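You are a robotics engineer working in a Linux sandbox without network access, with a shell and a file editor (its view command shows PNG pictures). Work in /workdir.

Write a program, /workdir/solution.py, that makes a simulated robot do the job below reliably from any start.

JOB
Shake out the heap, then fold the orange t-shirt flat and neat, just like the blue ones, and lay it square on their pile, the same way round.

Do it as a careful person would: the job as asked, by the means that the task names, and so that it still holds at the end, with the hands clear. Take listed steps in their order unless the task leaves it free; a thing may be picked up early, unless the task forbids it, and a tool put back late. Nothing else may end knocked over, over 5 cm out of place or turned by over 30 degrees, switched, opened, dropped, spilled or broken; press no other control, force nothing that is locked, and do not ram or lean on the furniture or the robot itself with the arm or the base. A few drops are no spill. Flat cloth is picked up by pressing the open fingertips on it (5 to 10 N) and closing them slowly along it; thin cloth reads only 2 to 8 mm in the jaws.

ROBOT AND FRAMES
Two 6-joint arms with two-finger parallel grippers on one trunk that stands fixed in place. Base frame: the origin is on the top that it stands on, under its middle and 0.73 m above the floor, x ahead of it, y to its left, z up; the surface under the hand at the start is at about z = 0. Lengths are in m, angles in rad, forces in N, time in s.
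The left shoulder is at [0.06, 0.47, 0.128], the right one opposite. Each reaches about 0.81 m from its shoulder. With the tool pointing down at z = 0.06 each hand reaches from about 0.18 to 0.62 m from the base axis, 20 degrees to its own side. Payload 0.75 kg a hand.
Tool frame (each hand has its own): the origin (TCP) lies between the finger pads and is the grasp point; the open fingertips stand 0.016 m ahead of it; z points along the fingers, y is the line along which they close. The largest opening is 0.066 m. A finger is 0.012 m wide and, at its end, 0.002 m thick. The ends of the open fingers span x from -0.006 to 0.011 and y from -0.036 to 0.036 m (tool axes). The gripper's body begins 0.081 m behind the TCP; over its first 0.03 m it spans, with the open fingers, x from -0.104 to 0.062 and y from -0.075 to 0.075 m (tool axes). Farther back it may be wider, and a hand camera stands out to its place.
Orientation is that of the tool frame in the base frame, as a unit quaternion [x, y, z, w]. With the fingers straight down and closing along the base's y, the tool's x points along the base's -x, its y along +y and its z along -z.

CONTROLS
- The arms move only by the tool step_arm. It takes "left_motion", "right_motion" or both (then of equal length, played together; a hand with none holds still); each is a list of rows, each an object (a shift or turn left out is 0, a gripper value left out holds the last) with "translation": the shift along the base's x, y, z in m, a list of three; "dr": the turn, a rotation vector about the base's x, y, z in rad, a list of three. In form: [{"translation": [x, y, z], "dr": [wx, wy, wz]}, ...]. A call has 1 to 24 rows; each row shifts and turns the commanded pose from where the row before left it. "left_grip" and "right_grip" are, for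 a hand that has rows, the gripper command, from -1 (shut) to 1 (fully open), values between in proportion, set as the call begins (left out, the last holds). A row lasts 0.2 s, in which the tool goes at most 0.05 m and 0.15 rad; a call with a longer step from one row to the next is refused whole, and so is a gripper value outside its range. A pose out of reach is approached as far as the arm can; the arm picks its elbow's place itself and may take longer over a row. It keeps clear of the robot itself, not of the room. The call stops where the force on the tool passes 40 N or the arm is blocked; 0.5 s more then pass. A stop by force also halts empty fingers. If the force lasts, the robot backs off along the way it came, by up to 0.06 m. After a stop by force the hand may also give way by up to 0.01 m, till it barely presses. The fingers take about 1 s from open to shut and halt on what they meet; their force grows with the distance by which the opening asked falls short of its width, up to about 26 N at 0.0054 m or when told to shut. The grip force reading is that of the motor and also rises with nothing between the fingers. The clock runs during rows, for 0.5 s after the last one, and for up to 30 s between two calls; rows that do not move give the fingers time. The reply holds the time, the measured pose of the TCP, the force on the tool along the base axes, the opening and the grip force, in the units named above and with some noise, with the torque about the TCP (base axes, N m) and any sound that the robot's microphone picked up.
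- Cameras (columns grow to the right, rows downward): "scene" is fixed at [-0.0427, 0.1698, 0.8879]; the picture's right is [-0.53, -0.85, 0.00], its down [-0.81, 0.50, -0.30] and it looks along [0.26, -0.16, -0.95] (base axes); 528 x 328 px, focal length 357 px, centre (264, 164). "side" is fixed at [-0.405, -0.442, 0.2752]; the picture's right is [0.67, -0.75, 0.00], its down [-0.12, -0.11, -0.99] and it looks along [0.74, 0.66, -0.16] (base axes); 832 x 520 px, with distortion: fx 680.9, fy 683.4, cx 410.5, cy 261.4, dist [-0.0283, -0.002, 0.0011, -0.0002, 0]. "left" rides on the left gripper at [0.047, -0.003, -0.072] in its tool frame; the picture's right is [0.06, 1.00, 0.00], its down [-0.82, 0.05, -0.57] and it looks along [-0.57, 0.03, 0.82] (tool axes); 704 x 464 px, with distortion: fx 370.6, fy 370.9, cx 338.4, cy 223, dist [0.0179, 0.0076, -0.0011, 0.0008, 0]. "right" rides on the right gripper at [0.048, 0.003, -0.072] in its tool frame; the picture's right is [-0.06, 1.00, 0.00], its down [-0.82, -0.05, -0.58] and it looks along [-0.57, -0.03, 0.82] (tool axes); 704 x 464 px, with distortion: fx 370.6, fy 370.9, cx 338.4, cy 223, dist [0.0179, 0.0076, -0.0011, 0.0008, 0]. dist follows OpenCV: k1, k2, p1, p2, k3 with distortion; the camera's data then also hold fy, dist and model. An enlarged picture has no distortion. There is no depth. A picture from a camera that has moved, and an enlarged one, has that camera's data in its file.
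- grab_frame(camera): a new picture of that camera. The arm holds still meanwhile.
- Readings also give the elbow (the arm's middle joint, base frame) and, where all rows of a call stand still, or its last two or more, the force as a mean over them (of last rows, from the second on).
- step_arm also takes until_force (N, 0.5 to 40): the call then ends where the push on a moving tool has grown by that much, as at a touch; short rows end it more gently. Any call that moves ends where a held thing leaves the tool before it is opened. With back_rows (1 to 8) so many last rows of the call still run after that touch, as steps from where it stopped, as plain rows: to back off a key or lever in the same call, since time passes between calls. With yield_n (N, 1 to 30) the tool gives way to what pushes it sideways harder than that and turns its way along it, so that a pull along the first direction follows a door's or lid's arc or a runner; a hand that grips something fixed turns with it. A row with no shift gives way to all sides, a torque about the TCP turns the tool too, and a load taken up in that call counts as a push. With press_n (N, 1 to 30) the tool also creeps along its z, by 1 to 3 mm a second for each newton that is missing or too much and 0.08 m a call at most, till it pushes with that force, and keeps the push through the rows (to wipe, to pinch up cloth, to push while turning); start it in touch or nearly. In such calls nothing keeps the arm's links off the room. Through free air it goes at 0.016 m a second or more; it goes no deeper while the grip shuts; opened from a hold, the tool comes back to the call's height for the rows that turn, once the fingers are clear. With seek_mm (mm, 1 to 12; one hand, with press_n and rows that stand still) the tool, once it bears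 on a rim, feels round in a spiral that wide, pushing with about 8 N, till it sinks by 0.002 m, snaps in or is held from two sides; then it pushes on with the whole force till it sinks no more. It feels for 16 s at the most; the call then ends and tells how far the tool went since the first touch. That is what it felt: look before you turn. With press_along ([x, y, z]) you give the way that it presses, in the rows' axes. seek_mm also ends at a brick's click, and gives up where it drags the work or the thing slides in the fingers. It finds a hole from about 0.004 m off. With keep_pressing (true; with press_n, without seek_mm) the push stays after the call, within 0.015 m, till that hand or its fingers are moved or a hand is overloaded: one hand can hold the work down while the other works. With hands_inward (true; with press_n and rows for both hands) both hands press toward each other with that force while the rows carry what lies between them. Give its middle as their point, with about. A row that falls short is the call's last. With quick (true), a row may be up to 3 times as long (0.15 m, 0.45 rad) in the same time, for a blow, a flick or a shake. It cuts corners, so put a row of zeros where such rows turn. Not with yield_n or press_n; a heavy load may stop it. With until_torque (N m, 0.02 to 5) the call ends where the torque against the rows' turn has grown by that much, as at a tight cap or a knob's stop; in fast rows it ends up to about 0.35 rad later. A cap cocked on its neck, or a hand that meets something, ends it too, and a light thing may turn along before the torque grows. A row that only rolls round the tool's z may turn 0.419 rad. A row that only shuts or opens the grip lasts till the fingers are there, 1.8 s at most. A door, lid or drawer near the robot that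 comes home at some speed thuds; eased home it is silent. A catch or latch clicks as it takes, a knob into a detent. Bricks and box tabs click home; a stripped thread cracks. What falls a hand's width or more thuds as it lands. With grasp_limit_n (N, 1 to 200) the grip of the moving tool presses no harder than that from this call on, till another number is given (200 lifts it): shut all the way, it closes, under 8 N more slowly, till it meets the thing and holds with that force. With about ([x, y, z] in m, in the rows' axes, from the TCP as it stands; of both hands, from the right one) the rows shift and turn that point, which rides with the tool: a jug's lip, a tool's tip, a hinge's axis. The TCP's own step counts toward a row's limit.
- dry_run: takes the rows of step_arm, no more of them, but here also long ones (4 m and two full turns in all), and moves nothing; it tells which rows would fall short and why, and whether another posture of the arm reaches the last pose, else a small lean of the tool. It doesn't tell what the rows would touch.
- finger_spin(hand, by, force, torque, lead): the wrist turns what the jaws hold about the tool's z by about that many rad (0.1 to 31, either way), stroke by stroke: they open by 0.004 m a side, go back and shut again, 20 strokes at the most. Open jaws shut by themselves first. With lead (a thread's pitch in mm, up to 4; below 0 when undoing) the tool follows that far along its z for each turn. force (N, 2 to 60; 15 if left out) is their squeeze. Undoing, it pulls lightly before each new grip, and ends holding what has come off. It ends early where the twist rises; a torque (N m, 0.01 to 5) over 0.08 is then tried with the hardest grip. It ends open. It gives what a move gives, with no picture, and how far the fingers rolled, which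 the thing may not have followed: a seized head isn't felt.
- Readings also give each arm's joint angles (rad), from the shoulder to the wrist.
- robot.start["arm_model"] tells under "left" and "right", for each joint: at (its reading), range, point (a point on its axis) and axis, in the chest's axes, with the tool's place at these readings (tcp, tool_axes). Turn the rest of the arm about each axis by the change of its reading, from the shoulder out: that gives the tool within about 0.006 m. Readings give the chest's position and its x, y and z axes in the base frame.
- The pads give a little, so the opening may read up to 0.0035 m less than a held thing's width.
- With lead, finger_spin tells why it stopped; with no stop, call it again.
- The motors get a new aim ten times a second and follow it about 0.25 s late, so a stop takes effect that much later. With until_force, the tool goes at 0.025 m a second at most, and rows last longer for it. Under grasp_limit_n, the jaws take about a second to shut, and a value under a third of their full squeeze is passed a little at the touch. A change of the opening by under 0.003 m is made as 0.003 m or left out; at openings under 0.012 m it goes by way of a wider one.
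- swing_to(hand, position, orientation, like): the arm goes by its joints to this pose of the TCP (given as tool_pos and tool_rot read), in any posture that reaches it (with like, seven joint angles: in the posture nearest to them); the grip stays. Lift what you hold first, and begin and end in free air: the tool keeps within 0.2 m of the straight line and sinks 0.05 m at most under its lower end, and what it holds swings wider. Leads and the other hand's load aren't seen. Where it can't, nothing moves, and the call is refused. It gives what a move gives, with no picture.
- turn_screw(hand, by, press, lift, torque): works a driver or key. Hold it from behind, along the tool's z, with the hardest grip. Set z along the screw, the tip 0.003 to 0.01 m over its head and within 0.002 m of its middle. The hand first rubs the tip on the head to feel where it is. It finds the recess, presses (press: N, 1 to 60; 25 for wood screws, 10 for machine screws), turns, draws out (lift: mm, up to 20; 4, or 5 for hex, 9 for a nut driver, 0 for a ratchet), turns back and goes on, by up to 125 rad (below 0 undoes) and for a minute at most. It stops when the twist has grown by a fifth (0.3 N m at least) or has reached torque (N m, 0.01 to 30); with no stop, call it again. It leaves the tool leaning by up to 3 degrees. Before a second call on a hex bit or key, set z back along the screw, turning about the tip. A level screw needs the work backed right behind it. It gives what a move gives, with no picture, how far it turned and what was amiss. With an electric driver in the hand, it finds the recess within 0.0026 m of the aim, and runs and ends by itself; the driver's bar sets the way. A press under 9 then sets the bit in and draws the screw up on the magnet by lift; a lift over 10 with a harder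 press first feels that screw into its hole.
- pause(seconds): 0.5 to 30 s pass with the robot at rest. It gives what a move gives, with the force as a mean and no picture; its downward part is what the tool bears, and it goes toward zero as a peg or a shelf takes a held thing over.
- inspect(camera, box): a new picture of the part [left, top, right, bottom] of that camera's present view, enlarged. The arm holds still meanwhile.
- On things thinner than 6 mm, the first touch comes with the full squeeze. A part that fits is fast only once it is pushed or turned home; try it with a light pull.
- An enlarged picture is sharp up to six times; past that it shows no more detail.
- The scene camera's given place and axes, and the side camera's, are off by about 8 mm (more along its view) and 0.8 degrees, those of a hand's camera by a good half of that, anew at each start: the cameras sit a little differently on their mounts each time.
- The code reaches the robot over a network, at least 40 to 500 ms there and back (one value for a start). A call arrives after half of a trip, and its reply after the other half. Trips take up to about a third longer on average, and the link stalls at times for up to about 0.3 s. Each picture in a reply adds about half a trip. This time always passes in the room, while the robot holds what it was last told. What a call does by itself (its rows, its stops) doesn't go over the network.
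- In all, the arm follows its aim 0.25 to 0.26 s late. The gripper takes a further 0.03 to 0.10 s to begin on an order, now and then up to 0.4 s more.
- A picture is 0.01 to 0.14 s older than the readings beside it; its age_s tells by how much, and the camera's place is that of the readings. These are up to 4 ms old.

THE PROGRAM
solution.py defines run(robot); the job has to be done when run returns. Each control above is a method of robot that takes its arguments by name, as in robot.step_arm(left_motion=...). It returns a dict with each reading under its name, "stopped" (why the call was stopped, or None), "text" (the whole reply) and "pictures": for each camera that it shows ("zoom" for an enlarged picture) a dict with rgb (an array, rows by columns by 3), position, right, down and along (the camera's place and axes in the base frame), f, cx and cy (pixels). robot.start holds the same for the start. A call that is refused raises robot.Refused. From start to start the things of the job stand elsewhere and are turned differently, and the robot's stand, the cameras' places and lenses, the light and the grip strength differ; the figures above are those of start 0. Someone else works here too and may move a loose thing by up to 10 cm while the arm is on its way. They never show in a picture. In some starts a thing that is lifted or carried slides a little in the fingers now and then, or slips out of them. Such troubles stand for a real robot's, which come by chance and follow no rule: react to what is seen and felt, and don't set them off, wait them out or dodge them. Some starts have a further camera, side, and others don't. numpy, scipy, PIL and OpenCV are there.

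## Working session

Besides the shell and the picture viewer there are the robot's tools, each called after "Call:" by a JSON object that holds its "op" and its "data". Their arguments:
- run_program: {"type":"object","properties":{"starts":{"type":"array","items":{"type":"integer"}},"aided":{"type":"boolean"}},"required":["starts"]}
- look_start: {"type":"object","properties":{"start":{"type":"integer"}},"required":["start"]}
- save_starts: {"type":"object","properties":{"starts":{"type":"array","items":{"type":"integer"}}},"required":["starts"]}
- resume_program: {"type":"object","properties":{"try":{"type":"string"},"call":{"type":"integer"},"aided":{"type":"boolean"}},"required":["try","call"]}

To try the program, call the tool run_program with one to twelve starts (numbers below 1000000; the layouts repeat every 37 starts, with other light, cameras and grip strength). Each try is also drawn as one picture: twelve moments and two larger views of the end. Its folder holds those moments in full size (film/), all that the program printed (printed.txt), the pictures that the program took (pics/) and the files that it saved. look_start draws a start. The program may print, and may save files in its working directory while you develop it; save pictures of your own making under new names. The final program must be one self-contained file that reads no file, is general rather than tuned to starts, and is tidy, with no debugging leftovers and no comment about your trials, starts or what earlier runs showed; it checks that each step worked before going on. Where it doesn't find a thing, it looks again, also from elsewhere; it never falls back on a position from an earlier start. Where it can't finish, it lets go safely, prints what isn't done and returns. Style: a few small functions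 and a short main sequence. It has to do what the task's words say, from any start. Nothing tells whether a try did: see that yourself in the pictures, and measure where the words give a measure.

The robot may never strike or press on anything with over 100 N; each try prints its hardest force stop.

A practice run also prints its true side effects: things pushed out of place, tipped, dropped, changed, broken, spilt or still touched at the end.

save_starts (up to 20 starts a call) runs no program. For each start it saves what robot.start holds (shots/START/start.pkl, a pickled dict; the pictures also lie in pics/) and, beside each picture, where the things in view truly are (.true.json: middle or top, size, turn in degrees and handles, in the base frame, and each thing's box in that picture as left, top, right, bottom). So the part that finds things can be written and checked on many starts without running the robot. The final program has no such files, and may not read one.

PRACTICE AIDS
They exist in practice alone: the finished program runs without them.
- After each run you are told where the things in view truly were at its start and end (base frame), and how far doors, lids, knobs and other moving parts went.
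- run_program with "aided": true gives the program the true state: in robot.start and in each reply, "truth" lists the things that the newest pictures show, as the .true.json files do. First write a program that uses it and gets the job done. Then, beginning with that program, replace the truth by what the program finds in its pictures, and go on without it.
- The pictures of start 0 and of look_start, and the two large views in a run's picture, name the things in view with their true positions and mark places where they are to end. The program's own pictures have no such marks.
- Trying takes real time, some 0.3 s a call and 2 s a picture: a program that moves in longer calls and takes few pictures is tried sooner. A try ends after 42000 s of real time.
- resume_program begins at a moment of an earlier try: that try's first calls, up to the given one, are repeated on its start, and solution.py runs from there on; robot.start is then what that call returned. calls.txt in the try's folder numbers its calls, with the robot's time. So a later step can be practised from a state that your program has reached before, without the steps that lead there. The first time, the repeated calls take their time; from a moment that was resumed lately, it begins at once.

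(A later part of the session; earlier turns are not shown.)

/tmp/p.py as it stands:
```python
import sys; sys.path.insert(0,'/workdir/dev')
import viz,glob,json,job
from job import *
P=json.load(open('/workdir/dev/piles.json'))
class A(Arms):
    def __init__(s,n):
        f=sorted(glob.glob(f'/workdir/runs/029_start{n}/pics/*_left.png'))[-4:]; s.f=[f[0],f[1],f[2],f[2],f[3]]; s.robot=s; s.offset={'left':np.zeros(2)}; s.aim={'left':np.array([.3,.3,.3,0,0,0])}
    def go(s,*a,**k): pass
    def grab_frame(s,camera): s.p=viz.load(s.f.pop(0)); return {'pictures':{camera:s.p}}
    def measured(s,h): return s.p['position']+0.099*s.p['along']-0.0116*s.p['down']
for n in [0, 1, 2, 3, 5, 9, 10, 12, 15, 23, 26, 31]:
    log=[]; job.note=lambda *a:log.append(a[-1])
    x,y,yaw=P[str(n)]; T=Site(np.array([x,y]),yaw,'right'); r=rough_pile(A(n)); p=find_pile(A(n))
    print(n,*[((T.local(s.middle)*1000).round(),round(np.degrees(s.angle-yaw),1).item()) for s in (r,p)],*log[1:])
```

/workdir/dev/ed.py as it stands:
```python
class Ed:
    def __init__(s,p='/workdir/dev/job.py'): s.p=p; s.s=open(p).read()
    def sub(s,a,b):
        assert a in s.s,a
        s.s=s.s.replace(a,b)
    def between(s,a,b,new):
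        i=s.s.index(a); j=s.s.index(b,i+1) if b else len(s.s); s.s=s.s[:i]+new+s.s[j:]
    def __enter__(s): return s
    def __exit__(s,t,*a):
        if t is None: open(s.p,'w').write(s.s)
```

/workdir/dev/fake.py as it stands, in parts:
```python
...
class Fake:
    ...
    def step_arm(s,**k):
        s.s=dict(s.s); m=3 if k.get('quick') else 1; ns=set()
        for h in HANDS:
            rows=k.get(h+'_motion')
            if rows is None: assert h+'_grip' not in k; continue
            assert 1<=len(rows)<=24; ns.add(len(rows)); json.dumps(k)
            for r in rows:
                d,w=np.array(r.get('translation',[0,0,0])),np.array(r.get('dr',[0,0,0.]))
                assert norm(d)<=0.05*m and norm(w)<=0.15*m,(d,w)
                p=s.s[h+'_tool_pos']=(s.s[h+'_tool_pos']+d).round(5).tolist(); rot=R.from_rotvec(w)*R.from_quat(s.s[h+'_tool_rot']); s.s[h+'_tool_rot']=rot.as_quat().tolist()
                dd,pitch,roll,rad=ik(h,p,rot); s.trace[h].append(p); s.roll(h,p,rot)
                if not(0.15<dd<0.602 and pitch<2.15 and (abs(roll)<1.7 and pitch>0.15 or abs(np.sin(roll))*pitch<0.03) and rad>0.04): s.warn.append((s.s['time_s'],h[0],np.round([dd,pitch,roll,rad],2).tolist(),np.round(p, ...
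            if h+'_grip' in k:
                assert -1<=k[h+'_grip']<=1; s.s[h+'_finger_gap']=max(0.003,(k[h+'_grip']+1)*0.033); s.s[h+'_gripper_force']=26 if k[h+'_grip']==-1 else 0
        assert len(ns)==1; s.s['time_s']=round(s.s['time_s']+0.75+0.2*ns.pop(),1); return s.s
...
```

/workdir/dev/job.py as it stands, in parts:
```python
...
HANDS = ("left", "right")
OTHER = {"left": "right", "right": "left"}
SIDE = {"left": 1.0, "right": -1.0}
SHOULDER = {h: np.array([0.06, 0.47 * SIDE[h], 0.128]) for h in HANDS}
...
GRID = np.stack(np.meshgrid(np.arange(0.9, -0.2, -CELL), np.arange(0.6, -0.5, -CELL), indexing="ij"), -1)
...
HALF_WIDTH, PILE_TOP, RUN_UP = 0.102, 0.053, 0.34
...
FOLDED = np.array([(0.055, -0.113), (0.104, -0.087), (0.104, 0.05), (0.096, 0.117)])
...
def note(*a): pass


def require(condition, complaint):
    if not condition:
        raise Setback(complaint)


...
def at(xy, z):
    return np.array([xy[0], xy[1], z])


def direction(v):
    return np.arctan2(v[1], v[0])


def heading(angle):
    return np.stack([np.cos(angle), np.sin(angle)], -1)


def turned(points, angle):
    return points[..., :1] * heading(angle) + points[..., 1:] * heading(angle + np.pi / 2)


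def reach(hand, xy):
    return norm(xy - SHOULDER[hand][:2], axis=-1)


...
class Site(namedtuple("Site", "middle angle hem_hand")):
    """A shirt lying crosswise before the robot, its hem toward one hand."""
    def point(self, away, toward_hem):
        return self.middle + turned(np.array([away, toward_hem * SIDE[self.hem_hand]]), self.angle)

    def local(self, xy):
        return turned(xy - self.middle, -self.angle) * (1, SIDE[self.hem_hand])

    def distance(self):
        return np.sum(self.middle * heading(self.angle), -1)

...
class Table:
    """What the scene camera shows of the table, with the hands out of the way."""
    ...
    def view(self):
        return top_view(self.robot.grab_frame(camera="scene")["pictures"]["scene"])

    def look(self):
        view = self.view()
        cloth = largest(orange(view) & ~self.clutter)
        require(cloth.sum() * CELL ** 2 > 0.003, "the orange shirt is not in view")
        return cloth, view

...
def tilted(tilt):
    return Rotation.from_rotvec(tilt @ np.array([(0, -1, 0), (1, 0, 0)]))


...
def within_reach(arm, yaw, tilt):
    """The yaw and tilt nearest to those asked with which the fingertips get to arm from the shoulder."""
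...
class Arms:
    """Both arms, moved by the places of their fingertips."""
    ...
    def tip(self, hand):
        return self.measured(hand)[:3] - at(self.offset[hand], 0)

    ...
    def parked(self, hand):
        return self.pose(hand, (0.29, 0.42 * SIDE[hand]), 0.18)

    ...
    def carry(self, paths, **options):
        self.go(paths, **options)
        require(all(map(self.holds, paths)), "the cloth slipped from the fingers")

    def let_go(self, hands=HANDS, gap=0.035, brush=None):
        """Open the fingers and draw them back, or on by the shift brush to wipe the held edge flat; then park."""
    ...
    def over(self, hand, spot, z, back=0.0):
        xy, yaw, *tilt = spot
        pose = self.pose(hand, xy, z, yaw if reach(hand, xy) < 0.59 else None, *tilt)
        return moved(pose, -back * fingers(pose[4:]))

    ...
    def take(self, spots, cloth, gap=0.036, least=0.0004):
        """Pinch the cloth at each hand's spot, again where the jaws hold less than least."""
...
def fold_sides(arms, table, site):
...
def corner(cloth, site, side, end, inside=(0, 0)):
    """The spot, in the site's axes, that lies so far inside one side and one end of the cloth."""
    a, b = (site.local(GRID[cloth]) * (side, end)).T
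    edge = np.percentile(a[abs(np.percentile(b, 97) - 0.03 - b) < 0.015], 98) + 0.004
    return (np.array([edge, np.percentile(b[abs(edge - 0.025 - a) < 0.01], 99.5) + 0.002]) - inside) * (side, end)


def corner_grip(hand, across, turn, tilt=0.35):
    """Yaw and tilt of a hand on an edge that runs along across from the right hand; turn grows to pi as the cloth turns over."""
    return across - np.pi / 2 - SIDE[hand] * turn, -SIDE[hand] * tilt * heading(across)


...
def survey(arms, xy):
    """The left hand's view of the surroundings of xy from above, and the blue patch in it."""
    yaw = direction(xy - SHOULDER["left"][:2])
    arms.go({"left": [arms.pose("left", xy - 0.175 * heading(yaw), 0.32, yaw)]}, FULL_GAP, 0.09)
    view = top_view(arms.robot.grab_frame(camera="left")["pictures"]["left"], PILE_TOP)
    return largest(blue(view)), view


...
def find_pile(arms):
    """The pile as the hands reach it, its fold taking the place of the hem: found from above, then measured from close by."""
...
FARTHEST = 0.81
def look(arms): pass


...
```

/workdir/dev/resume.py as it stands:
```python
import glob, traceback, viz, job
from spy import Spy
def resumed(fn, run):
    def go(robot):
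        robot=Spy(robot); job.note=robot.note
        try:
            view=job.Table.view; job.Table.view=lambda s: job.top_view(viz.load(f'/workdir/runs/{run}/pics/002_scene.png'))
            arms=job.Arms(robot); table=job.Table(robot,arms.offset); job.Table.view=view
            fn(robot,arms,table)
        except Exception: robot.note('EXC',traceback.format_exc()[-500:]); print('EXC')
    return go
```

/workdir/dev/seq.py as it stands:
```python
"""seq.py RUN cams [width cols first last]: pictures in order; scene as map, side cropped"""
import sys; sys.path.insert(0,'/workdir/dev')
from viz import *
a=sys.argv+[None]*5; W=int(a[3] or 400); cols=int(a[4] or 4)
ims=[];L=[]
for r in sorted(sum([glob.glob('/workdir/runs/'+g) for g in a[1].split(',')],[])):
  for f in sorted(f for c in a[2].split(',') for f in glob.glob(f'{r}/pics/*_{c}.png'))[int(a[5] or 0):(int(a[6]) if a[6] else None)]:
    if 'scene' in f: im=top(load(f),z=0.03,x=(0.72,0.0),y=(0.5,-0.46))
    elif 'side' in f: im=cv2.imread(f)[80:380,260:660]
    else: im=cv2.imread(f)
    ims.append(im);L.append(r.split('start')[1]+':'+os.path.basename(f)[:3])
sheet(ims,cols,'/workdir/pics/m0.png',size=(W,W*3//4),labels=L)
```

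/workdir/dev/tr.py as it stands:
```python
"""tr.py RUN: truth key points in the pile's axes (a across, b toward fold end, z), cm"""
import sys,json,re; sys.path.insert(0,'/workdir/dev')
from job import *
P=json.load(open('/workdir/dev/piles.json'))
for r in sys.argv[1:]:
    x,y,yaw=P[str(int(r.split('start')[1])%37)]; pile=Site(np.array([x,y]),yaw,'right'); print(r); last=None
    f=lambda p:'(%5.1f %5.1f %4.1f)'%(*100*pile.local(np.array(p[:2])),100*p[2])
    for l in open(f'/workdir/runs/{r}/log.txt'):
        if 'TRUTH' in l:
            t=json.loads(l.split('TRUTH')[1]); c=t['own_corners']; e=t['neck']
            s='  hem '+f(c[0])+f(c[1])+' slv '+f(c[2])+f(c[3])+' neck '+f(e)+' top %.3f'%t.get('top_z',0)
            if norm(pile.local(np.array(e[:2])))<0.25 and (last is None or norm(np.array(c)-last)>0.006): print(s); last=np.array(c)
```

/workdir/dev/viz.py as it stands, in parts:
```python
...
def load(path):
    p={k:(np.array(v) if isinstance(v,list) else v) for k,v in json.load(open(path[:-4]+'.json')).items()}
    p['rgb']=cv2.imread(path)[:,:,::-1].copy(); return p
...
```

```bash
cd /workdir; cat > /tmp/e.py <<'E'
from ed import Ed
with Ed() as e:
    e.sub('[(0.055, -0.113), (0.104, -0.087), (0.104, 0.05), (0.096, 0.117)]','[(0.06, -0.109), (0.1, -0.094), (0.101, 0.05), (0.095, 0.115)]')
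    e.sub('(0, 0.025)):','(0.014, 0.025)):')
    e.sub('''    arms.carry(paths, step=0.045)
    arms.let_go()
''','''    arms.carry(paths, step=0.045)
    arms.let_go(brush=-sign * 0.035 * heading(site.angle))
''')
    e.sub('''(3 * (reach(site.hem_hand, site.point(0, -0.19)) - 0.69), 3 * (reach("left", site.middle) - 0.55),
                    9 * (0.2 - site.distance()))''','''(3 * (reach(site.hem_hand, site.point(0.1, -0.18)) - 0.69),
                    3 * (reach(OTHER[site.hem_hand], site.point(0.08, 0.22)) - 0.72), 9 * (0.2 - site.distance()))''')
    e.between('def corner_grip(','def survey(','''def corner_grip(hand, across, turn, tilt):
    """Yaw and tilt of a hand on an edge that runs along across from the right hand; turn grows by pi as the cloth turns over."""
    return across - np.pi / 2 - SIDE[hand] * turn, -SIDE[hand] * tilt * heading(across)


def fold_in_half(arms, table, site):
    """Lay the hem on the shoulders, having first drawn these a little nearer to the hem's hand."""
    near, far = site.hem_hand, OTHER[site.hem_hand]
    cloth, _ = table.look()
    across, sides = site.angle + np.pi * (near == "left"), {near: -1, far: 1}
    spots = {h: (site.point(*corner(cloth, site, side, 1, (0.017, 0.012))), *corner_grip(h, across, 1.1, 0.2)) for h, side in sides.items()}
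    require(arms.take(spots, cloth, 0.04), "the hem could not be picked up")
    starts = np.array([site.local(arms.tip(h)[:2]) for h in sides])
    ends = np.array([corner(cloth, site, side, -1, (0, 0.03)) for side in sides.values()])
    ends[:, 0] = starts[:, 0] + (ends - starts)[:, 0].mean()
    pull = np.clip(min(reach(near, site.point(0.1, -0.18) + arms.offset[near]) - 0.6, 0.78 - reach(far, arms.aim[far][:2])), 0, 0.1)
    note("hem", starts.round(3).tolist(), ends.round(3).tolist(), round(pull, 3))
    site, paths = site._replace(middle=site.point(0, pull)), {}
    for h, start, end in zip(sides, starts, ends):
        paths[h] = [arms.pose(h, site.point(*start), 0.05, *corner_grip(h, across, 1.1 if h == near else 0, 0.2))]
        for t in np.linspace(0, np.pi, 7)[2:]:
            xy = site.point(*start + (end - start) * np.sin(t / 2) ** 2)
            paths[h].append(arms.pose(h, xy, 0.025 + 0.14 * np.sin(t), *corner_grip(h, across, 0.6 + t / 2, 0.15 if h == near else 0.35)))
    arms.carry({h: path[:1] for h, path in paths.items()}, step=0.03)
    arms.carry({h: path[1:] for h, path in paths.items()})
    arms.let_go(brush=site.point(0, -0.035) - site.middle)
    return site


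def take_shoulders(arms, table, site, across):
    """Pinch all layers at both sides, just below the shoulders. Returns each hand's turn now and once the shirt is turned over."""
    cloth, _ = table.look()
    turns = {"left": -np.pi, "right": 0.35} if site.hem_hand == "left" else {"left": 0.75, "right": -0.2}
    spots = {h: (site.point(*corner(cloth, site, SIDE[h] * SIDE[site.hem_hand], -1, (0.013, 0.036))), corner_grip(h, across, turn, 0)[0])
             for h, turn in turns.items()}
    require(arms.take(spots, cloth, 0.052, 0.0036), "the folded shirt could not be picked up")
    turns = {h: SIDE[h] * (across - np.pi / 2 - arms.aim[h][3]) for h in HANDS}
    return {h: (turn, np.pi * (1 + 2 * round(turn / np.pi)) - turn) for h, turn in turns.items()}


def lay_on_pile(arms, table, site, pile):
    """Lift the shirt by its shoulders, which turns its front up, and draw it onto the pile, the fold first."""
    across = site.angle + np.pi * (site.hem_hand == "right")
    turns = take_shoulders(arms, table, site, across)
    look(arms)
    span = norm(arms.tip("left") - arms.tip("right")) - 0.006
    held = (arms.tip("left") + arms.tip("right"))[:2] / 2
    note("span", round(span, 3), {h: np.round(t, 2) for h, t in turns.items()})

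    def lead(way, **options):
        arms.carry({h: [arms.pose(h, (x, y) + SIDE[h] * span / 2 * heading(angle) - min(2 * part, 1) * arms.offset[h], z,
                                  *corner_grip(h, angle, np.interp(part, (0, 1), turns[h]), min(2 * part, 0.7)))
                        for x, y, z, angle, part in way] for h in HANDS}, **options)

    def rising(b, z, part):
        return [*held + site.point(0.3 * b, b) - site.middle, z, across, part]

    def landing(b, z, part):
        return [*pile.point(0, b), PILE_TOP + z, pile.angle, part]
    lead([rising(0.03, 0.09, 0.15), *np.linspace(rising(0.16, 0.27, 0.5), landing(0.125, 0.25, 0.6), 5)])
    look(arms)
    lead([landing(0.115, 0.19, 0.65), landing(0.035, 0.145, 0.8), landing(-0.035, 0.08, 0.95), landing(-0.067, 0.025, 1)], step=0.035)
    look(arms)
    arms.let_go(gap=0.025)


''')
    e.sub('''        pose = self.pose(hand, xy, z, yaw if reach(hand, xy) < 0.59 else None, *tilt)
''','''        pose = self.pose(hand, xy, z, yaw, *tilt)
        if reach(hand, xy + self.offset[hand]) > 0.59:  # only fingers that close across their lean both meet the table
            level = self.pose(hand, xy, z)[3]
            pose = self.pose(hand, xy, z, level + np.pi * np.fix((pose[3] - level) / 2.5))
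''')
    e.sub('''            fold_in_half(arms, table, site)
            table.look()
''','''            site = fold_in_half(arms, table, site)
            lay_on_pile(arms, table, site, find_pile(arms))
            look(arms)
''')
    e.sub('''    return pile._replace(middle=pile.middle + corners[1] - pile.point(*FOLDED[3]))''','''    pile = pile._replace(middle=pile.middle + corners[1] - pile.point(*FOLDED[3]))
    note("pile", pile.middle.round(3), round(np.degrees(pile.angle), 1))
    return pile''')
E
PYTHONPATH=dev python3 /tmp/e.py; sed -i 's/max(0.003,/max(0.005,/' dev/fake.py; python3 /tmp/p.py | cut -c1-110; cat > /tmp/t.py <<'E'
import sys; sys.path.insert(0,'/workdir/dev')
from fake import *
piles=json.load(open('/workdir/dev/piles.json'))
for n,hh,k in((0,'left','0'),(22,'left','10'),(22,'left','3'),(22,'right','3'),(22,'right','23'),(22,'right','5'),(0,'right','0')):
    job.note=lambda *a:0
    f=Fake(n); arms=Arms(f); arms.go({h:[arms.parked(h)] for h in HANDS}); table=Table(f,arms.offset); site=table.sites[hh]; print(n,hh,k,site[:2])
    job.note=lambda *a:print('  ',*a) if a[0] in('hem','span') else 0
    job.look=lambda a:print('     ',*[(a.aim[h].round(2).tolist(),round(float(a.now[h+'_joint angles'][6]),1)) for h in HANDS])
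    q=site.local(GRID); f.cloth=(abs(q[...,0])<0.105)&(abs(q[...,1])<0.225)
    site=fold_in_half(arms,table,site); q=site.local(GRID); f.cloth=(abs(q[...,0])<0.105)&(abs(q[...,1]+0.107)<0.118)
    lay_on_pile(arms,table,site,Site(np.array(piles[k][:2]),piles[k][2],'right'))
    print('  ',f.s['time_s'],f.warn[:4])
E
python3 /tmp/t.py
```

```text
0 (array([-34., -18.]), -5.7) (array([-2., -9.]), -1.7) [0.5 0.6 0.7 2.1] 0.017 0.017 0.019 60.3
1 (array([-21., -13.]), -2.0) (array([ -4., -13.]), -5.9) [0.5 0.5 0.6 1.9] 0.01 0.007 0.027 41.1
2 (array([-6., -7.]), 0.1) (array([-0., -5.]), -1.7) [0.5 0.6 0.6 2. ] 0.008 0.009 0.025 26.3
3 (array([13.,  9.]), 3.6) (array([2., 6.]), 1.3) [0.5 0.6 0.7 2. ] 0.008 0.004 0.026 46.3
5 (array([1., 5.]), 1.7) (array([3., 6.]), 1.4) [0.4 0.5 0.6 1.9] 0.009 0.01 0.013 35.4
9 (array([ 5., -6.]), -0.2) (array([-4., -5.]), -1.8) [0.5 0.6 0.7 2. ] 0.016 0.018 0.029 54.2
10 (array([  3., -13.]), 4.6) (array([4., 5.]), -0.4) [0.5 0.5 0.6 2. ] 0.013 0.01 0.02 21.6
12 (array([ 19., -26.]), 2.8) (array([ -1., -13.]), -2.4) [0.5 0.6 0.6 2. ] 0.011 0.009 0.015 34.6
15 (array([12.,  9.]), -0.5) (array([1., 1.]), -2.4) [0.5 0.6 0.7 2.1] 0.012 0.015 0.033 53.6
23 (array([13., 22.]), 1.0) (array([ 2., 10.]), -0.7) [0.5 0.6 0.7 2. ] 0.007 0.009 0.021 53.3
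26 (array([-27.,  11.]), -1.6) (array([-4.,  4.]), -3.1) [0.5 0.6 0.7 2. ] 0.014 0.013 0.026 56.9
31 (array([-21.,  -2.]), 0.5) (array([1., 2.]), -1.5) [0.5 0.6 0.7 2.1] 0.02 0.018 0.027 39.5
0 left 0 (array([ 0.205 , -0.0025]), np.float64(0.20844065383819882))
   hem [[-0.088, 0.213], [0.087, 0.212]] [[-0.088, -0.195], [0.087, -0.195]] 0.065
      ([0.33, -0.11, 0.02, 1.67, 0.16, -0.34], 2.8) ([0.15, -0.16, 0.01, -1.01, 0.0, 0.0], 2.3)
   span 0.179 {'left': array([-3.03, -0.11]), 'right': array([0.35, 2.79])}
      ([0.64, 0.18, 0.3, 0.79, 0.53, -1.05], 0.8) ([0.56, 0.02, 0.3, 1.33, 0.68, 0.95], -0.8)
      ([0.47, 0.27, 0.08, -0.38, -0.33, -0.62], -0.4) ([0.39, 0.11, 0.08, 2.3, 0.33, 0.62], -1.3)
   39.1 []
22 left 10 (array([ 0.2057, -0.0042]), np.float64(0.19271886920884762))
   hem [[-0.088, 0.213], [0.087, 0.212]] [[-0.088, -0.194], [0.088, -0.195]] 0.068
      ([0.33, -0.11, 0.02, 1.66, 0.16, -0.35], 2.8) ([0.15, -0.15, 0.01, -1.03, 0.0, 0.0], 2.3)
   span 0.178 {'left': array([-3.04, -0.1 ]), 'right': array([0.35, 2.79])}
      ([0.7, 0.16, 0.3, 0.09, 0.94, -0.87], -0.0) ([0.54, 0.1, 0.3, 0.63, 0.94, 1.03], 0.4)
      ([0.63, 0.34, 0.08, -1.09, 0.1, -0.43], -1.1) ([0.47, 0.27, 0.08, 1.6, 0.63, 1.16], -0.5)
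   39.2 [(32.8, 'r', [0.6, 0.24, -0.0, 0.6], [0.48, 0.2, 0.17]), (32.8, 'r', [0.61, 0.31, -0.0, 0.61], [0.48, 0.22, 0.16]), (32.8, 'r', [0.62, 0.26, 0.0, 0.62], [0.47, 0.23, 0.14]), (32.8, 'r', [0.63, 0.26, -0.0, 0.63], [0.46, 0.25, 0.11])]
22 left 3 (array([ 0.2057, -0.0042]), np.float64(0.19271886920884762))
   hem [[-0.088, 0.213], [0.087, 0.212]] [[-0.088, -0.194], [0.088, -0.195]] 0.068
      ([0.33, -0.11, 0.02, 1.66, 0.16, -0.35], 2.8) ([0.15, -0.15, 0.01, -1.03, 0.0, 0.0], 2.3)
   span 0.178 {'left': array([-3.04, -0.1 ]), 'right': array([0.35, 2.79])}
      ([0.71, 0.23, 0.3, 0.49, 0.83, -0.99], 0.2) ([0.58, 0.1, 0.3, 1.03, 1.0, 1.1], -0.2)
      ([0.57, 0.37, 0.08, -0.69, -0.22, -0.55], -0.7) ([0.44, 0.24, 0.08, 2.01, 0.61, 1.12], -0.9)
   39.1 []
22 right 3 (array([0.2086, 0.0099]), np.float64(-0.25099837016070947))
   hem [[-0.089, 0.213], [0.088, 0.212]] [[-0.088, -0.195], [0.088, -0.195]] 0.059
      ([0.16, 0.15, 0.01, 0.57, 0.0, 0.0], 1.8) ([0.34, 0.11, 0.02, 1.12, 0.16, 0.33], 0.0)
   span 0.178 {'left': array([0.75, 2.39]), 'right': array([-0.2 ,  3.35])}
      ([0.71, 0.23, 0.3, -2.52, 0.83, -0.99], -2.8) ([0.58, 0.1, 0.3, 1.14, 1.0, 1.1], -0.3)
      ([0.57, 0.37, 0.08, -2.78, -0.22, -0.55], -2.8) ([0.44, 0.24, 0.08, 2.56, 0.61, 1.12], -1.5)
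   41.8 []
22 right 23 (array([0.2086, 0.0099]), np.float64(-0.25099837016070947))
   hem [[-0.089, 0.213], [0.088, 0.212]] [[-0.088, -0.195], [0.088, -0.195]] 0.059
      ([0.16, 0.15, 0.01, 0.57, 0.0, 0.0], 1.8) ([0.34, 0.11, 0.02, 1.12, 0.16, 0.33], 0.0)
   span 0.178 {'left': array([0.75, 2.39]), 'right': array([-0.2 ,  3.35])}
      ([0.73, 0.24, 0.3, -2.36, 0.94, -0.95], -2.7) ([0.62, 0.09, 0.3, 1.3, 1.12, 1.12], -0.5)
      ([0.57, 0.35, 0.08, -2.78, -0.23, -0.61], -2.8) ([0.47, 0.21, 0.08, 2.72, 0.61, 1.02], -1.7)
   42.0 [(32.5, 'r', [0.61, 0.26, -0.0, 0.58], [0.61, 0.08, 0.31])]
22 right 5 (array([0.2086, 0.0099]), np.float64(-0.25099837016070947))
   hem [[-0.089, 0.213], [0.088, 0.212]] [[-0.088, -0.195], [0.088, -0.195]] 0.059
      ([0.16, 0.15, 0.01, 0.57, 0.0, 0.0], 1.8) ([0.34, 0.11, 0.02, 1.12, 0.16, 0.33], 0.0)
   span 0.178 {'left': array([0.75, 2.39]), 'right': array([-0.2 ,  3.35])}
      ([0.7, 0.2, 0.3, -2.65, 0.82, -0.98], -2.9) ([0.55, 0.1, 0.3, 0.95, 0.93, 1.08], -0.1)
      ([0.59, 0.36, 0.08, -2.79, -0.1, -0.49], -2.8) ([0.44, 0.26, 0.08, 2.37, 0.61, 1.17], -1.3)
   42.4 [(35.5, 'r', [0.6, 0.2, -0.0, 0.6], [0.45, 0.22, 0.14]), (35.5, 'r', [0.61, 0.29, -0.0, 0.61], [0.45, 0.23, 0.12]), (35.5, 'r', [0.62, 0.27, -0.0, 0.62], [0.44, 0.25, 0.09]), (38.6, 'r', [0.61, 0.27, -0.0, 0.61], [0.44, 0.25, 0.09])]
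0 right 0 (array([ 0.2065, -0.0049]), np.float64(-0.3301972875012614))
   hem [[-0.089, 0.213], [0.087, 0.212]] [[-0.088, -0.195], [0.088, -0.195]] 0.048
      ([0.18, 0.15, 0.01, 0.49, 0.0, 0.0], 1.7) ([0.35, 0.09, 0.02, 1.09, 0.15, 0.29], 0.0)
   span 0.178 {'left': array([0.75, 2.39]), 'right': array([-0.15,  3.29])}
      ([0.64, 0.18, 0.3, -2.22, 0.53, -1.05], -2.2) ([0.56, 0.02, 0.3, 1.43, 0.68, 0.95], -0.9)
      ([0.47, 0.27, 0.08, -2.81, -0.33, -0.62], -2.8) ([0.39, 0.11, 0.08, 2.8, 0.33, 0.62], -1.8)
   41.8 []
```

```bash
cd /workdir; cat > /tmp/e.py <<'E'
from ed import Ed
with Ed() as e:
    e.between('def take_shoulders(','def survey(','''def take_shoulders(arms, table, site, across, lower):
    """Pinch all layers at both sides, below the shoulders. Returns each hand's turn."""
    cloth, _ = table.look()
    turns = {"left": -np.pi, "right": 0.35} if site.hem_hand == "left" else {"left": 0.75, "right": -0.2}
    spots = {h: (site.point(*corner(cloth, site, SIDE[h] * SIDE[site.hem_hand], -1, (0.013, 0.036 + lower[h]))), corner_grip(h, across, turn, 0)[0])
             for h, turn in turns.items()}
    require(arms.take(spots, cloth, 0.052, 0.0036), "the folded shirt could not be picked up")
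    return {h: SIDE[h] * (across - np.pi / 2 - arms.aim[h][3]) for h in HANDS}


def turning_over(hand, tip, across, turn, part):
    """The pose of a hand that took the shirt's side with that turn, when the shirt is turned over by that part."""
    arm = tip - SHOULDER[hand]
    arm *= min(1, FARTHEST / norm(arm))
    reverse = np.pi * round(turn / np.pi)
    turn = np.interp(part, (0, 1), (turn - reverse, np.pi - turn + reverse))
    yaw, tilt = corner_grip(hand, across, turn, min(2 * part, 0.7))
    edge = at(heading(yaw) + np.cos(turn) * heading(across - np.pi / 2), 2 * np.sin(turn))
    yaw = np.unwrap([yaw, direction(tilted(-np.array(within_reach(arm, yaw, tilt)[1:])).apply(edge))])[1]
    return np.array([*SHOULDER[hand] + arm, *within_reach(arm, yaw - SIDE[hand] * reverse, tilt)])


def lay_on_pile(arms, table, site, pile):
    """Lift the shirt by its shoulders, which turns its front up, and draw it onto the pile, the fold first."""
    across = site.angle + np.pi * (site.hem_hand == "right")
    lower = {"left": 0, "right": np.clip(2 * (reach("right", pile.point(-0.09, -0.067)) - FARTHEST + 0.01), 0, 0.04)}
    turns = take_shoulders(arms, table, site, across, lower)
    look(arms)
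    span = (arms.tip("left") - arms.tip("right"))[:2] @ heading(across) - 0.006
    held = np.mean([arms.aim[h][:2] + lower[h] * heading(across - np.pi / 2) for h in HANDS], 0)
    note("span", round(span, 3), turns, lower)

    def lead(way, **options):
        arms.carry({h: [turning_over(h, at((x, y) + turned(np.array([SIDE[h] * span / 2, lower[h] * np.cos(np.pi * part)]), angle),
                                           z - lower[h] * np.sin(np.pi * part)), angle, turns[h], part)
                        for x, y, z, angle, part in way] for h in HANDS}, **options)

    def rising(b, z, part):
        return [*held + site.point(0.3 * b, b) - site.middle, z, across, part]

    def landing(b, z, part):
        return [*pile.point(0, b), PILE_TOP + z, pile.angle, part]
    lead([rising(0.03, 0.09, 0.15), *np.linspace(rising(0.16, 0.27, 0.5), landing(0.125, 0.245, 0.6), 5)])
    look(arms)
    lead([landing(0.115, 0.19, 0.62), landing(0.035, 0.145, 0.78), landing(-0.035, 0.08, 0.92), landing(-0.067, 0.025, 1)], step=0.035)
    look(arms)
    arms.let_go(gap=0.025)


''')
E
PYTHONPATH=dev python3 /tmp/e.py; python3 /tmp/t.py | grep -v -e hem | sed 's/np.float64//g; s/\(\.[0-9][0-9][0-9]\)[0-9]*/\1/g'; python3 dev/fake.py 0l 22r 2>&1 | tail -5
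```

```text
0 left 0 (array([ 0.205 , -0.002]), (0.208))
      ([0.33, -0.11, 0.02, 1.67, 0.16, -0.34], 2.8) ([0.15, -0.16, 0.01, -1.01, 0.0, 0.0], 2.3)
   span 0.179 {'left': (-3.028), 'right': (0.349)} {'left': 0, 'right': (0.0)}
      ([0.64, 0.18, 0.3, 1.48, 0.52, -1.04], 1.5) ([0.56, 0.02, 0.3, 1.23, 0.66, 0.94], -0.7)
      ([0.47, 0.27, 0.08, -0.37, -0.33, -0.62], -0.4) ([0.39, 0.11, 0.08, 2.29, 0.33, 0.62], -1.3)
   39.4 []
22 left 10 (array([ 0.205, -0.004]), (0.192))
      ([0.33, -0.11, 0.02, 1.66, 0.16, -0.35], 2.8) ([0.14, -0.11, 0.01, -1.03, 0.0, 0.0], 2.4)
   span 0.178 {'left': (-3.042), 'right': (0.350)} {'left': 0, 'right': (0.04)}
      ([0.7, 0.16, 0.3, 1.99, 0.92, -0.88], 1.9) ([0.54, 0.09, 0.26, 0.79, 0.92, 0.84], 0.4)
      ([0.63, 0.34, 0.08, -1.11, 0.1, -0.43], -1.1) ([0.47, 0.23, 0.08, 1.92, 0.65, 1.1], -0.9)
   41.5 []
22 left 3 (array([ 0.205, -0.004]), (0.192))
      ([0.33, -0.11, 0.02, 1.66, 0.16, -0.35], 2.8) ([0.15, -0.14, 0.01, -1.03, 0.0, 0.0], 2.3)
   span 0.178 {'left': (-3.042), 'right': (0.350)} {'left': 0, 'right': (0.012)}
      ([0.71, 0.23, 0.3, 1.73, 0.82, -0.98], 1.5) ([0.58, 0.1, 0.29, 1.04, 0.99, 1.08], -0.2)
      ([0.57, 0.37, 0.08, -0.62, -0.22, -0.55], -0.6) ([0.45, 0.23, 0.08, 2.14, 0.61, 1.09], -1.1)
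   40.6 []
22 right 3 (array([0.208, 0.009]), (-0.250))
      ([0.16, 0.15, 0.01, 0.57, 0.0, 0.0], 1.8) ([0.34, 0.09, 0.02, 1.11, 0.14, 0.29], 0.0)
   span 0.177 {'left': (0.75), 'right': (-0.208)} {'left': 0, 'right': (0.012)}
      ([0.71, 0.23, 0.3, -1.38, 0.82, -0.98], -1.6) ([0.58, 0.1, 0.29, 1.15, 0.99, 1.08], -0.3)
      ([0.57, 0.37, 0.08, -2.78, -0.22, -0.55], -2.8) ([0.45, 0.23, 0.08, 2.78, 0.62, 1.1], -1.7)
   41.8 []
22 right 23 (array([0.208, 0.009]), (-0.250))
      ([0.16, 0.15, 0.01, 0.57, 0.0, 0.0], 1.8) ([0.34, 0.11, 0.02, 1.12, 0.16, 0.33], 0.0)
   span 0.177 {'left': (0.75), 'right': (-0.204)} {'left': 0, 'right': (0.0)}
      ([0.73, 0.24, 0.3, -1.3, 0.93, -0.96], -1.7) ([0.62, 0.09, 0.3, 1.2, 1.09, 1.1], -0.4)
      ([0.57, 0.35, 0.08, -2.78, -0.23, -0.61], -2.8) ([0.47, 0.21, 0.08, 2.8, 0.61, 1.02], -1.8)
   41.8 [(32.5, 'r', [0.6, 0.23, -0.0, 0.58], [0.61, 0.08, 0.3])]
22 right 5 (array([0.208, 0.009]), (-0.250))
      ([0.16, 0.15, 0.01, 0.57, 0.0, 0.0], 1.8) ([0.33, 0.07, 0.01, 1.1, 0.09, 0.17], 0.0)
   span 0.177 {'left': (0.75), 'right': (-0.217)} {'left': 0, 'right': (0.04)}
      ([0.7, 0.2, 0.3, -1.37, 0.81, -0.98], -1.6) ([0.56, 0.09, 0.26, 1.05, 0.91, 0.98], -0.1)
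      ([0.59, 0.36, 0.08, -2.79, -0.1, -0.49], -2.8) ([0.47, 0.23, 0.08, 2.73, 0.64, 1.1], -1.7)
   42.2 []
0 right 0 (array([ 0.206, -0.004]), (-0.330))
      ([0.18, 0.15, 0.01, 0.49, 0.0, 0.0], 1.7) ([0.35, 0.09, 0.02, 1.09, 0.15, 0.29], 0.0)
   span 0.177 {'left': (0.75), 'right': (-0.148)} {'left': 0, 'right': (0.0)}
      ([0.64, 0.18, 0.3, -1.58, 0.52, -1.04], -1.6) ([0.56, 0.02, 0.3, 1.32, 0.67, 0.94], -0.8)
      ([0.47, 0.27, 0.08, -2.81, -0.33, -0.62], -2.8) ([0.39, 0.11, 0.08, 2.81, 0.33, 0.62], -1.8)
   41.0 []
0l t 128.6 cpu 4 ['site left [ 0.217 -0.034 -0.04 ] 0.0', 'site left [ 0.205 -0.002  0.208] 1.4'] 0 []
22r t 129.9 cpu 4 ['site right [ 0.209  0.01  -0.251] 1.4'] 0 []
```

```bash
cd /workdir; cat > solution.py <<'E'
import sys; sys.path.insert(0,'/workdir/dev')
from job import *
import job
from resume import resumed
def f(robot,arms,table):
    arms.offset.update({'left':np.array([-0.02,-0.012]),'right':np.array([-0.018,-0.012])})
    site=Site(np.array([0.185,0.003]),0.244,'left')
    job.look=lambda a:[robot.grab_frame(camera=c) for c in("side",)]
    site=fold_in_half(arms,table,fold_sides(arms,table,site))
    pile=find_pile(arms)
    lay_on_pile(arms,table,site,pile)
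    job.look(arms); table.view(); survey(arms,pile.middle)
run=resumed(f,'008_start0')
E
```

```text
(no output)
```

Call:
{"op": "resume_program", "data": {"try": "009_start0", "call": 34, "aided": true}}

```text
start 0: the program ran to its end; ended at 182 s after 46 calls; force stops 0; side effects: none; picture: runs/030_start0/film.png
truly, at the start (base frame, m): orange t-shirt middle [0.138, -0.108, 0.036], its own corners (two of the hem, then the upper outer ends) [[0.186, -0.167, 0.002], [0.117, -0.121, 0.002], [0.201, -0.022, 0.001], [0.121, -0.205, 0.001]], the middle of its top edge [0.114, -0.001, 0.001], 17% lying open; folded blue t-shirt middle [0.492, 0.158, 0.043], turned 62.0 degrees; folded blue t-shirt middle [0.481, 0.166, 0.022], turned 59.0 degrees; guest laundry board middle [0.498, 0.161, 0.007], turned 60.0 degrees
truly, at the end (base frame, m): orange t-shirt middle [0.515, 0.135, 0.068], its own corners (two of the hem, then the upper outer ends) [[0.644, 0.144, 0.095], [0.483, 0.29, 0.069], [0.59, 0.099, 0.079], [0.491, 0.151, 0.082]], the middle of its top edge [0.428, 0.055, 0.082], 26% lying open; folded blue t-shirt middle [0.492, 0.158, 0.043], turned 62.0 degrees; folded blue t-shirt middle [0.481, 0.166, 0.022], turned 59.0 degrees; guest laundry board middle [0.498, 0.161, 0.007], turned 60.0 degrees
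truly, parts that move: airer winch crank turns from 0 (shut) to 1440 (open) degrees: 0 at the start, 0 to 0 on the way, 0 at the end
```

```bash
cd /workdir; dev/lg 030_start0 200 | sed 's/ F\[[^]]*\]//g' | tail -42; python3 dev/tr.py 030_start0; rm -f pics/m0.png; python3 dev/seq.py '030*' scene,side 400 4
```

```text
1  t=88.8 L[0.0612,0.199,0.0313] q=-0.7 n=26 g=0.0022 R[0.2125,-0.1117,0.0268] q=-1.0 n=26 g=0.0028
2   t=92.6 L[0.2639,0.4067,0.1888] q=-0.0 n=0 g=0.0353 R[0.2696,-0.4314,0.1914] q=-0.0 n=0 g=0.035
fit [0.193,0.009,0.232,3.13,0.097] 0.31 area 0.135
4   t=96.3 L[0.2754,0.2391,0.0945] q=-0.3 n=0 g=0.0353 R[0.4412,-0.0772,0.087] q=-1.3 n=0 g=0.035
sight left [0.298 0.252] [-0.022 -0.02 ] 0.062
sight right [ 0.464 -0.058] [-0.018 -0.014] 0.084
7  press_n=5 t=100.2 L[0.2752,0.2302,0.0192] q=-0.2 n=0 g=0.035 R[0.4436,-0.0746,0.0186] q=-1.3 n=0 g=0.0347
8  press_n=5 t=106.9 L[0.2743,0.2297,0.0186] q=-0.2 n=8 g=0.004 R[0.4432,-0.075,0.0187] q=-1.3 n=4 g=0.0068
flap left [0.156 0.211 0.105 0.064]
flap right [ 0.244 -0.13   0.105 -0.011]
9  t=109.8 L[0.1744,0.2059,0.0344] q=0.7 n=8 g=0.004 R[0.1838,-0.1399,0.0394] q=0.3 n=26 g=0.004
10   t=114.4 L[0.265,0.3972,0.1965] q=0.0 n=0 g=0.035 R[0.2677,-0.4375,0.2007] q=-0.0 n=0 g=0.035
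12   t=118.1 L[0.0267,0.1994,0.0975] q=2.6 n=0 g=0.04 R[0.1896,0.181,0.0698] q=-0.0 n=0 g=0.04
sight left [0.063 0.225] [-0.026 -0.002] 0.005
sight right [0.221 0.252] [-0.002 -0.012] 0.027
15  press_n=5 t=122.0 L[0.0327,0.2185,0.0177] q=2.7 n=0 g=0.0403 R[0.2107,0.2243,0.0227] q=-0.0 n=0 g=0.04
16  press_n=5 t=125.3 L[0.0317,0.2184,0.0152] q=2.7 n=26 g=0.0019 R[0.2108,0.2255,0.0221] q=-0.0 n=26 g=0.0034
hem [[-0.08,0.237],[0.077,0.229]] [[-0.076,-0.185],[0.08,-0.2]] 0.054
17  t=127.1 L[0.0186,0.2678,0.0668] q=2.7 n=26 g=0.0015 R[0.195,0.2653,0.0457] q=-0.4 n=26 g=0.0034
18  t=132.1 L[0.1165,-0.1361,0.0377] q=1.2 n=26 g=0.0015 R[0.3017,-0.1324,0.0319] q=-2.8 n=26 g=0.0031
19   t=136.6 L[0.2615,0.4118,0.1921] q=0.0 n=0 g=0.0347 R[0.2838,-0.4358,0.192] q=-0.0 n=0 g=0.035
20   t=138.2 L[0.3388,0.2979,0.3361] q=0.0 n=0 g=0.0657
22   t=139.9 L[0.3249,0.2543,0.3351] q=0.0 n=0 g=0.0657
collar [0.4 0.5 0.6 2.1]
24   t=142.4 L[0.5257,0.1427,0.165] q=0.8 n=0 g=0.0657
sight left [0.606 0.156] [0.026 0.026] 0.004
26   t=144.5 L[0.5821,0.1726,0.1044] q=0.7 n=0 g=0.0657
sight left [0.606 0.156] [0.032 0.034] 0.006
28   t=147.4 L[0.4531,0.2618,0.0968] q=1.8 n=0 g=0.0657
sight left [0.433 0.273] [0.036 0.042] 0.013
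30   t=150.2 L[0.3285,0.4553,0.1933] q=0.0 n=0 g=0.0657
pile [0.489 0.178] 54.8
32   t=153.6 L[0.317,-0.0781,0.084] q=2.8 n=0 g=0.0515 R[0.1244,-0.1604,0.0965] q=2.4 n=0 g=0.0521
sight left [ 0.355 -0.094] [-0.02  -0.008] 0.065
sight right [ 0.13  -0.144] [-0.026 -0.02 ] 0.005
35  press_n=5 t=157.5 L[0.3294,-0.1016,0.0246] q=2.8 n=0 g=0.0515 R[0.1011,-0.1664,0.0213] q=2.4 n=0 g=0.0521
36  press_n=5 t=164.2 L[0.3266,-0.1027,0.0192] q=2.8 n=4 g=0.0068 R[0.1017,-0.1663,0.0201] q=2.4 n=26 g=0.0037
span 0.22 {'left': (-3.016),'right': (0.35)} {'left': 0,'right': (0.0)}
38  t=170.2 L[0.6434,0.2034,0.2977] q=1.4 n=26 g=0.0037 R[0.5129,0.0018,0.2998] q=-0.5 n=26 g=0.0034
40  t=174.7 L[0.4992,0.3099,0.0735] q=-0.4 n=26 g=0.0037 R[0.3626,0.1116,0.0917] q=-0.9 n=26 g=0.0034
42   t=178.8 L[0.2696,0.4079,0.2018] q=0.0 n=0 g=0.0245 R[0.2642,-0.4415,0.1978] q=-0.0 n=0 g=0.0254
45   t=181.5 L[0.3198,0.2667,0.3405] q=0.1 n=0 g=0.066
030_start0
  hem ( -2.5  22.4  9.2)(  8.0  16.4 28.3) slv ( -1.8  16.2 10.1)( -2.0  10.7 17.7) neck (-12.7  14.7 22.6) top 0.315
  hem ( -2.9  20.2  7.9)(  8.0  16.3 28.2) slv ( -2.0  14.2  9.6)( -1.8   9.1 17.7) neck (-13.1  12.5 21.7) top 0.315
  hem (  4.9  13.7 11.3)( 10.1  -7.4  7.4) slv ( -0.6  10.8  8.9)( -0.6  -0.0  8.1) neck (-11.7  -1.6  8.3) top 0.116
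  hem (  5.9  14.1  9.5)( 11.2  -7.0  6.9) slv ( -0.6  11.4  7.9)( -0.7   0.2  8.2) neck (-12.1  -0.8  8.2) top 0.110
```

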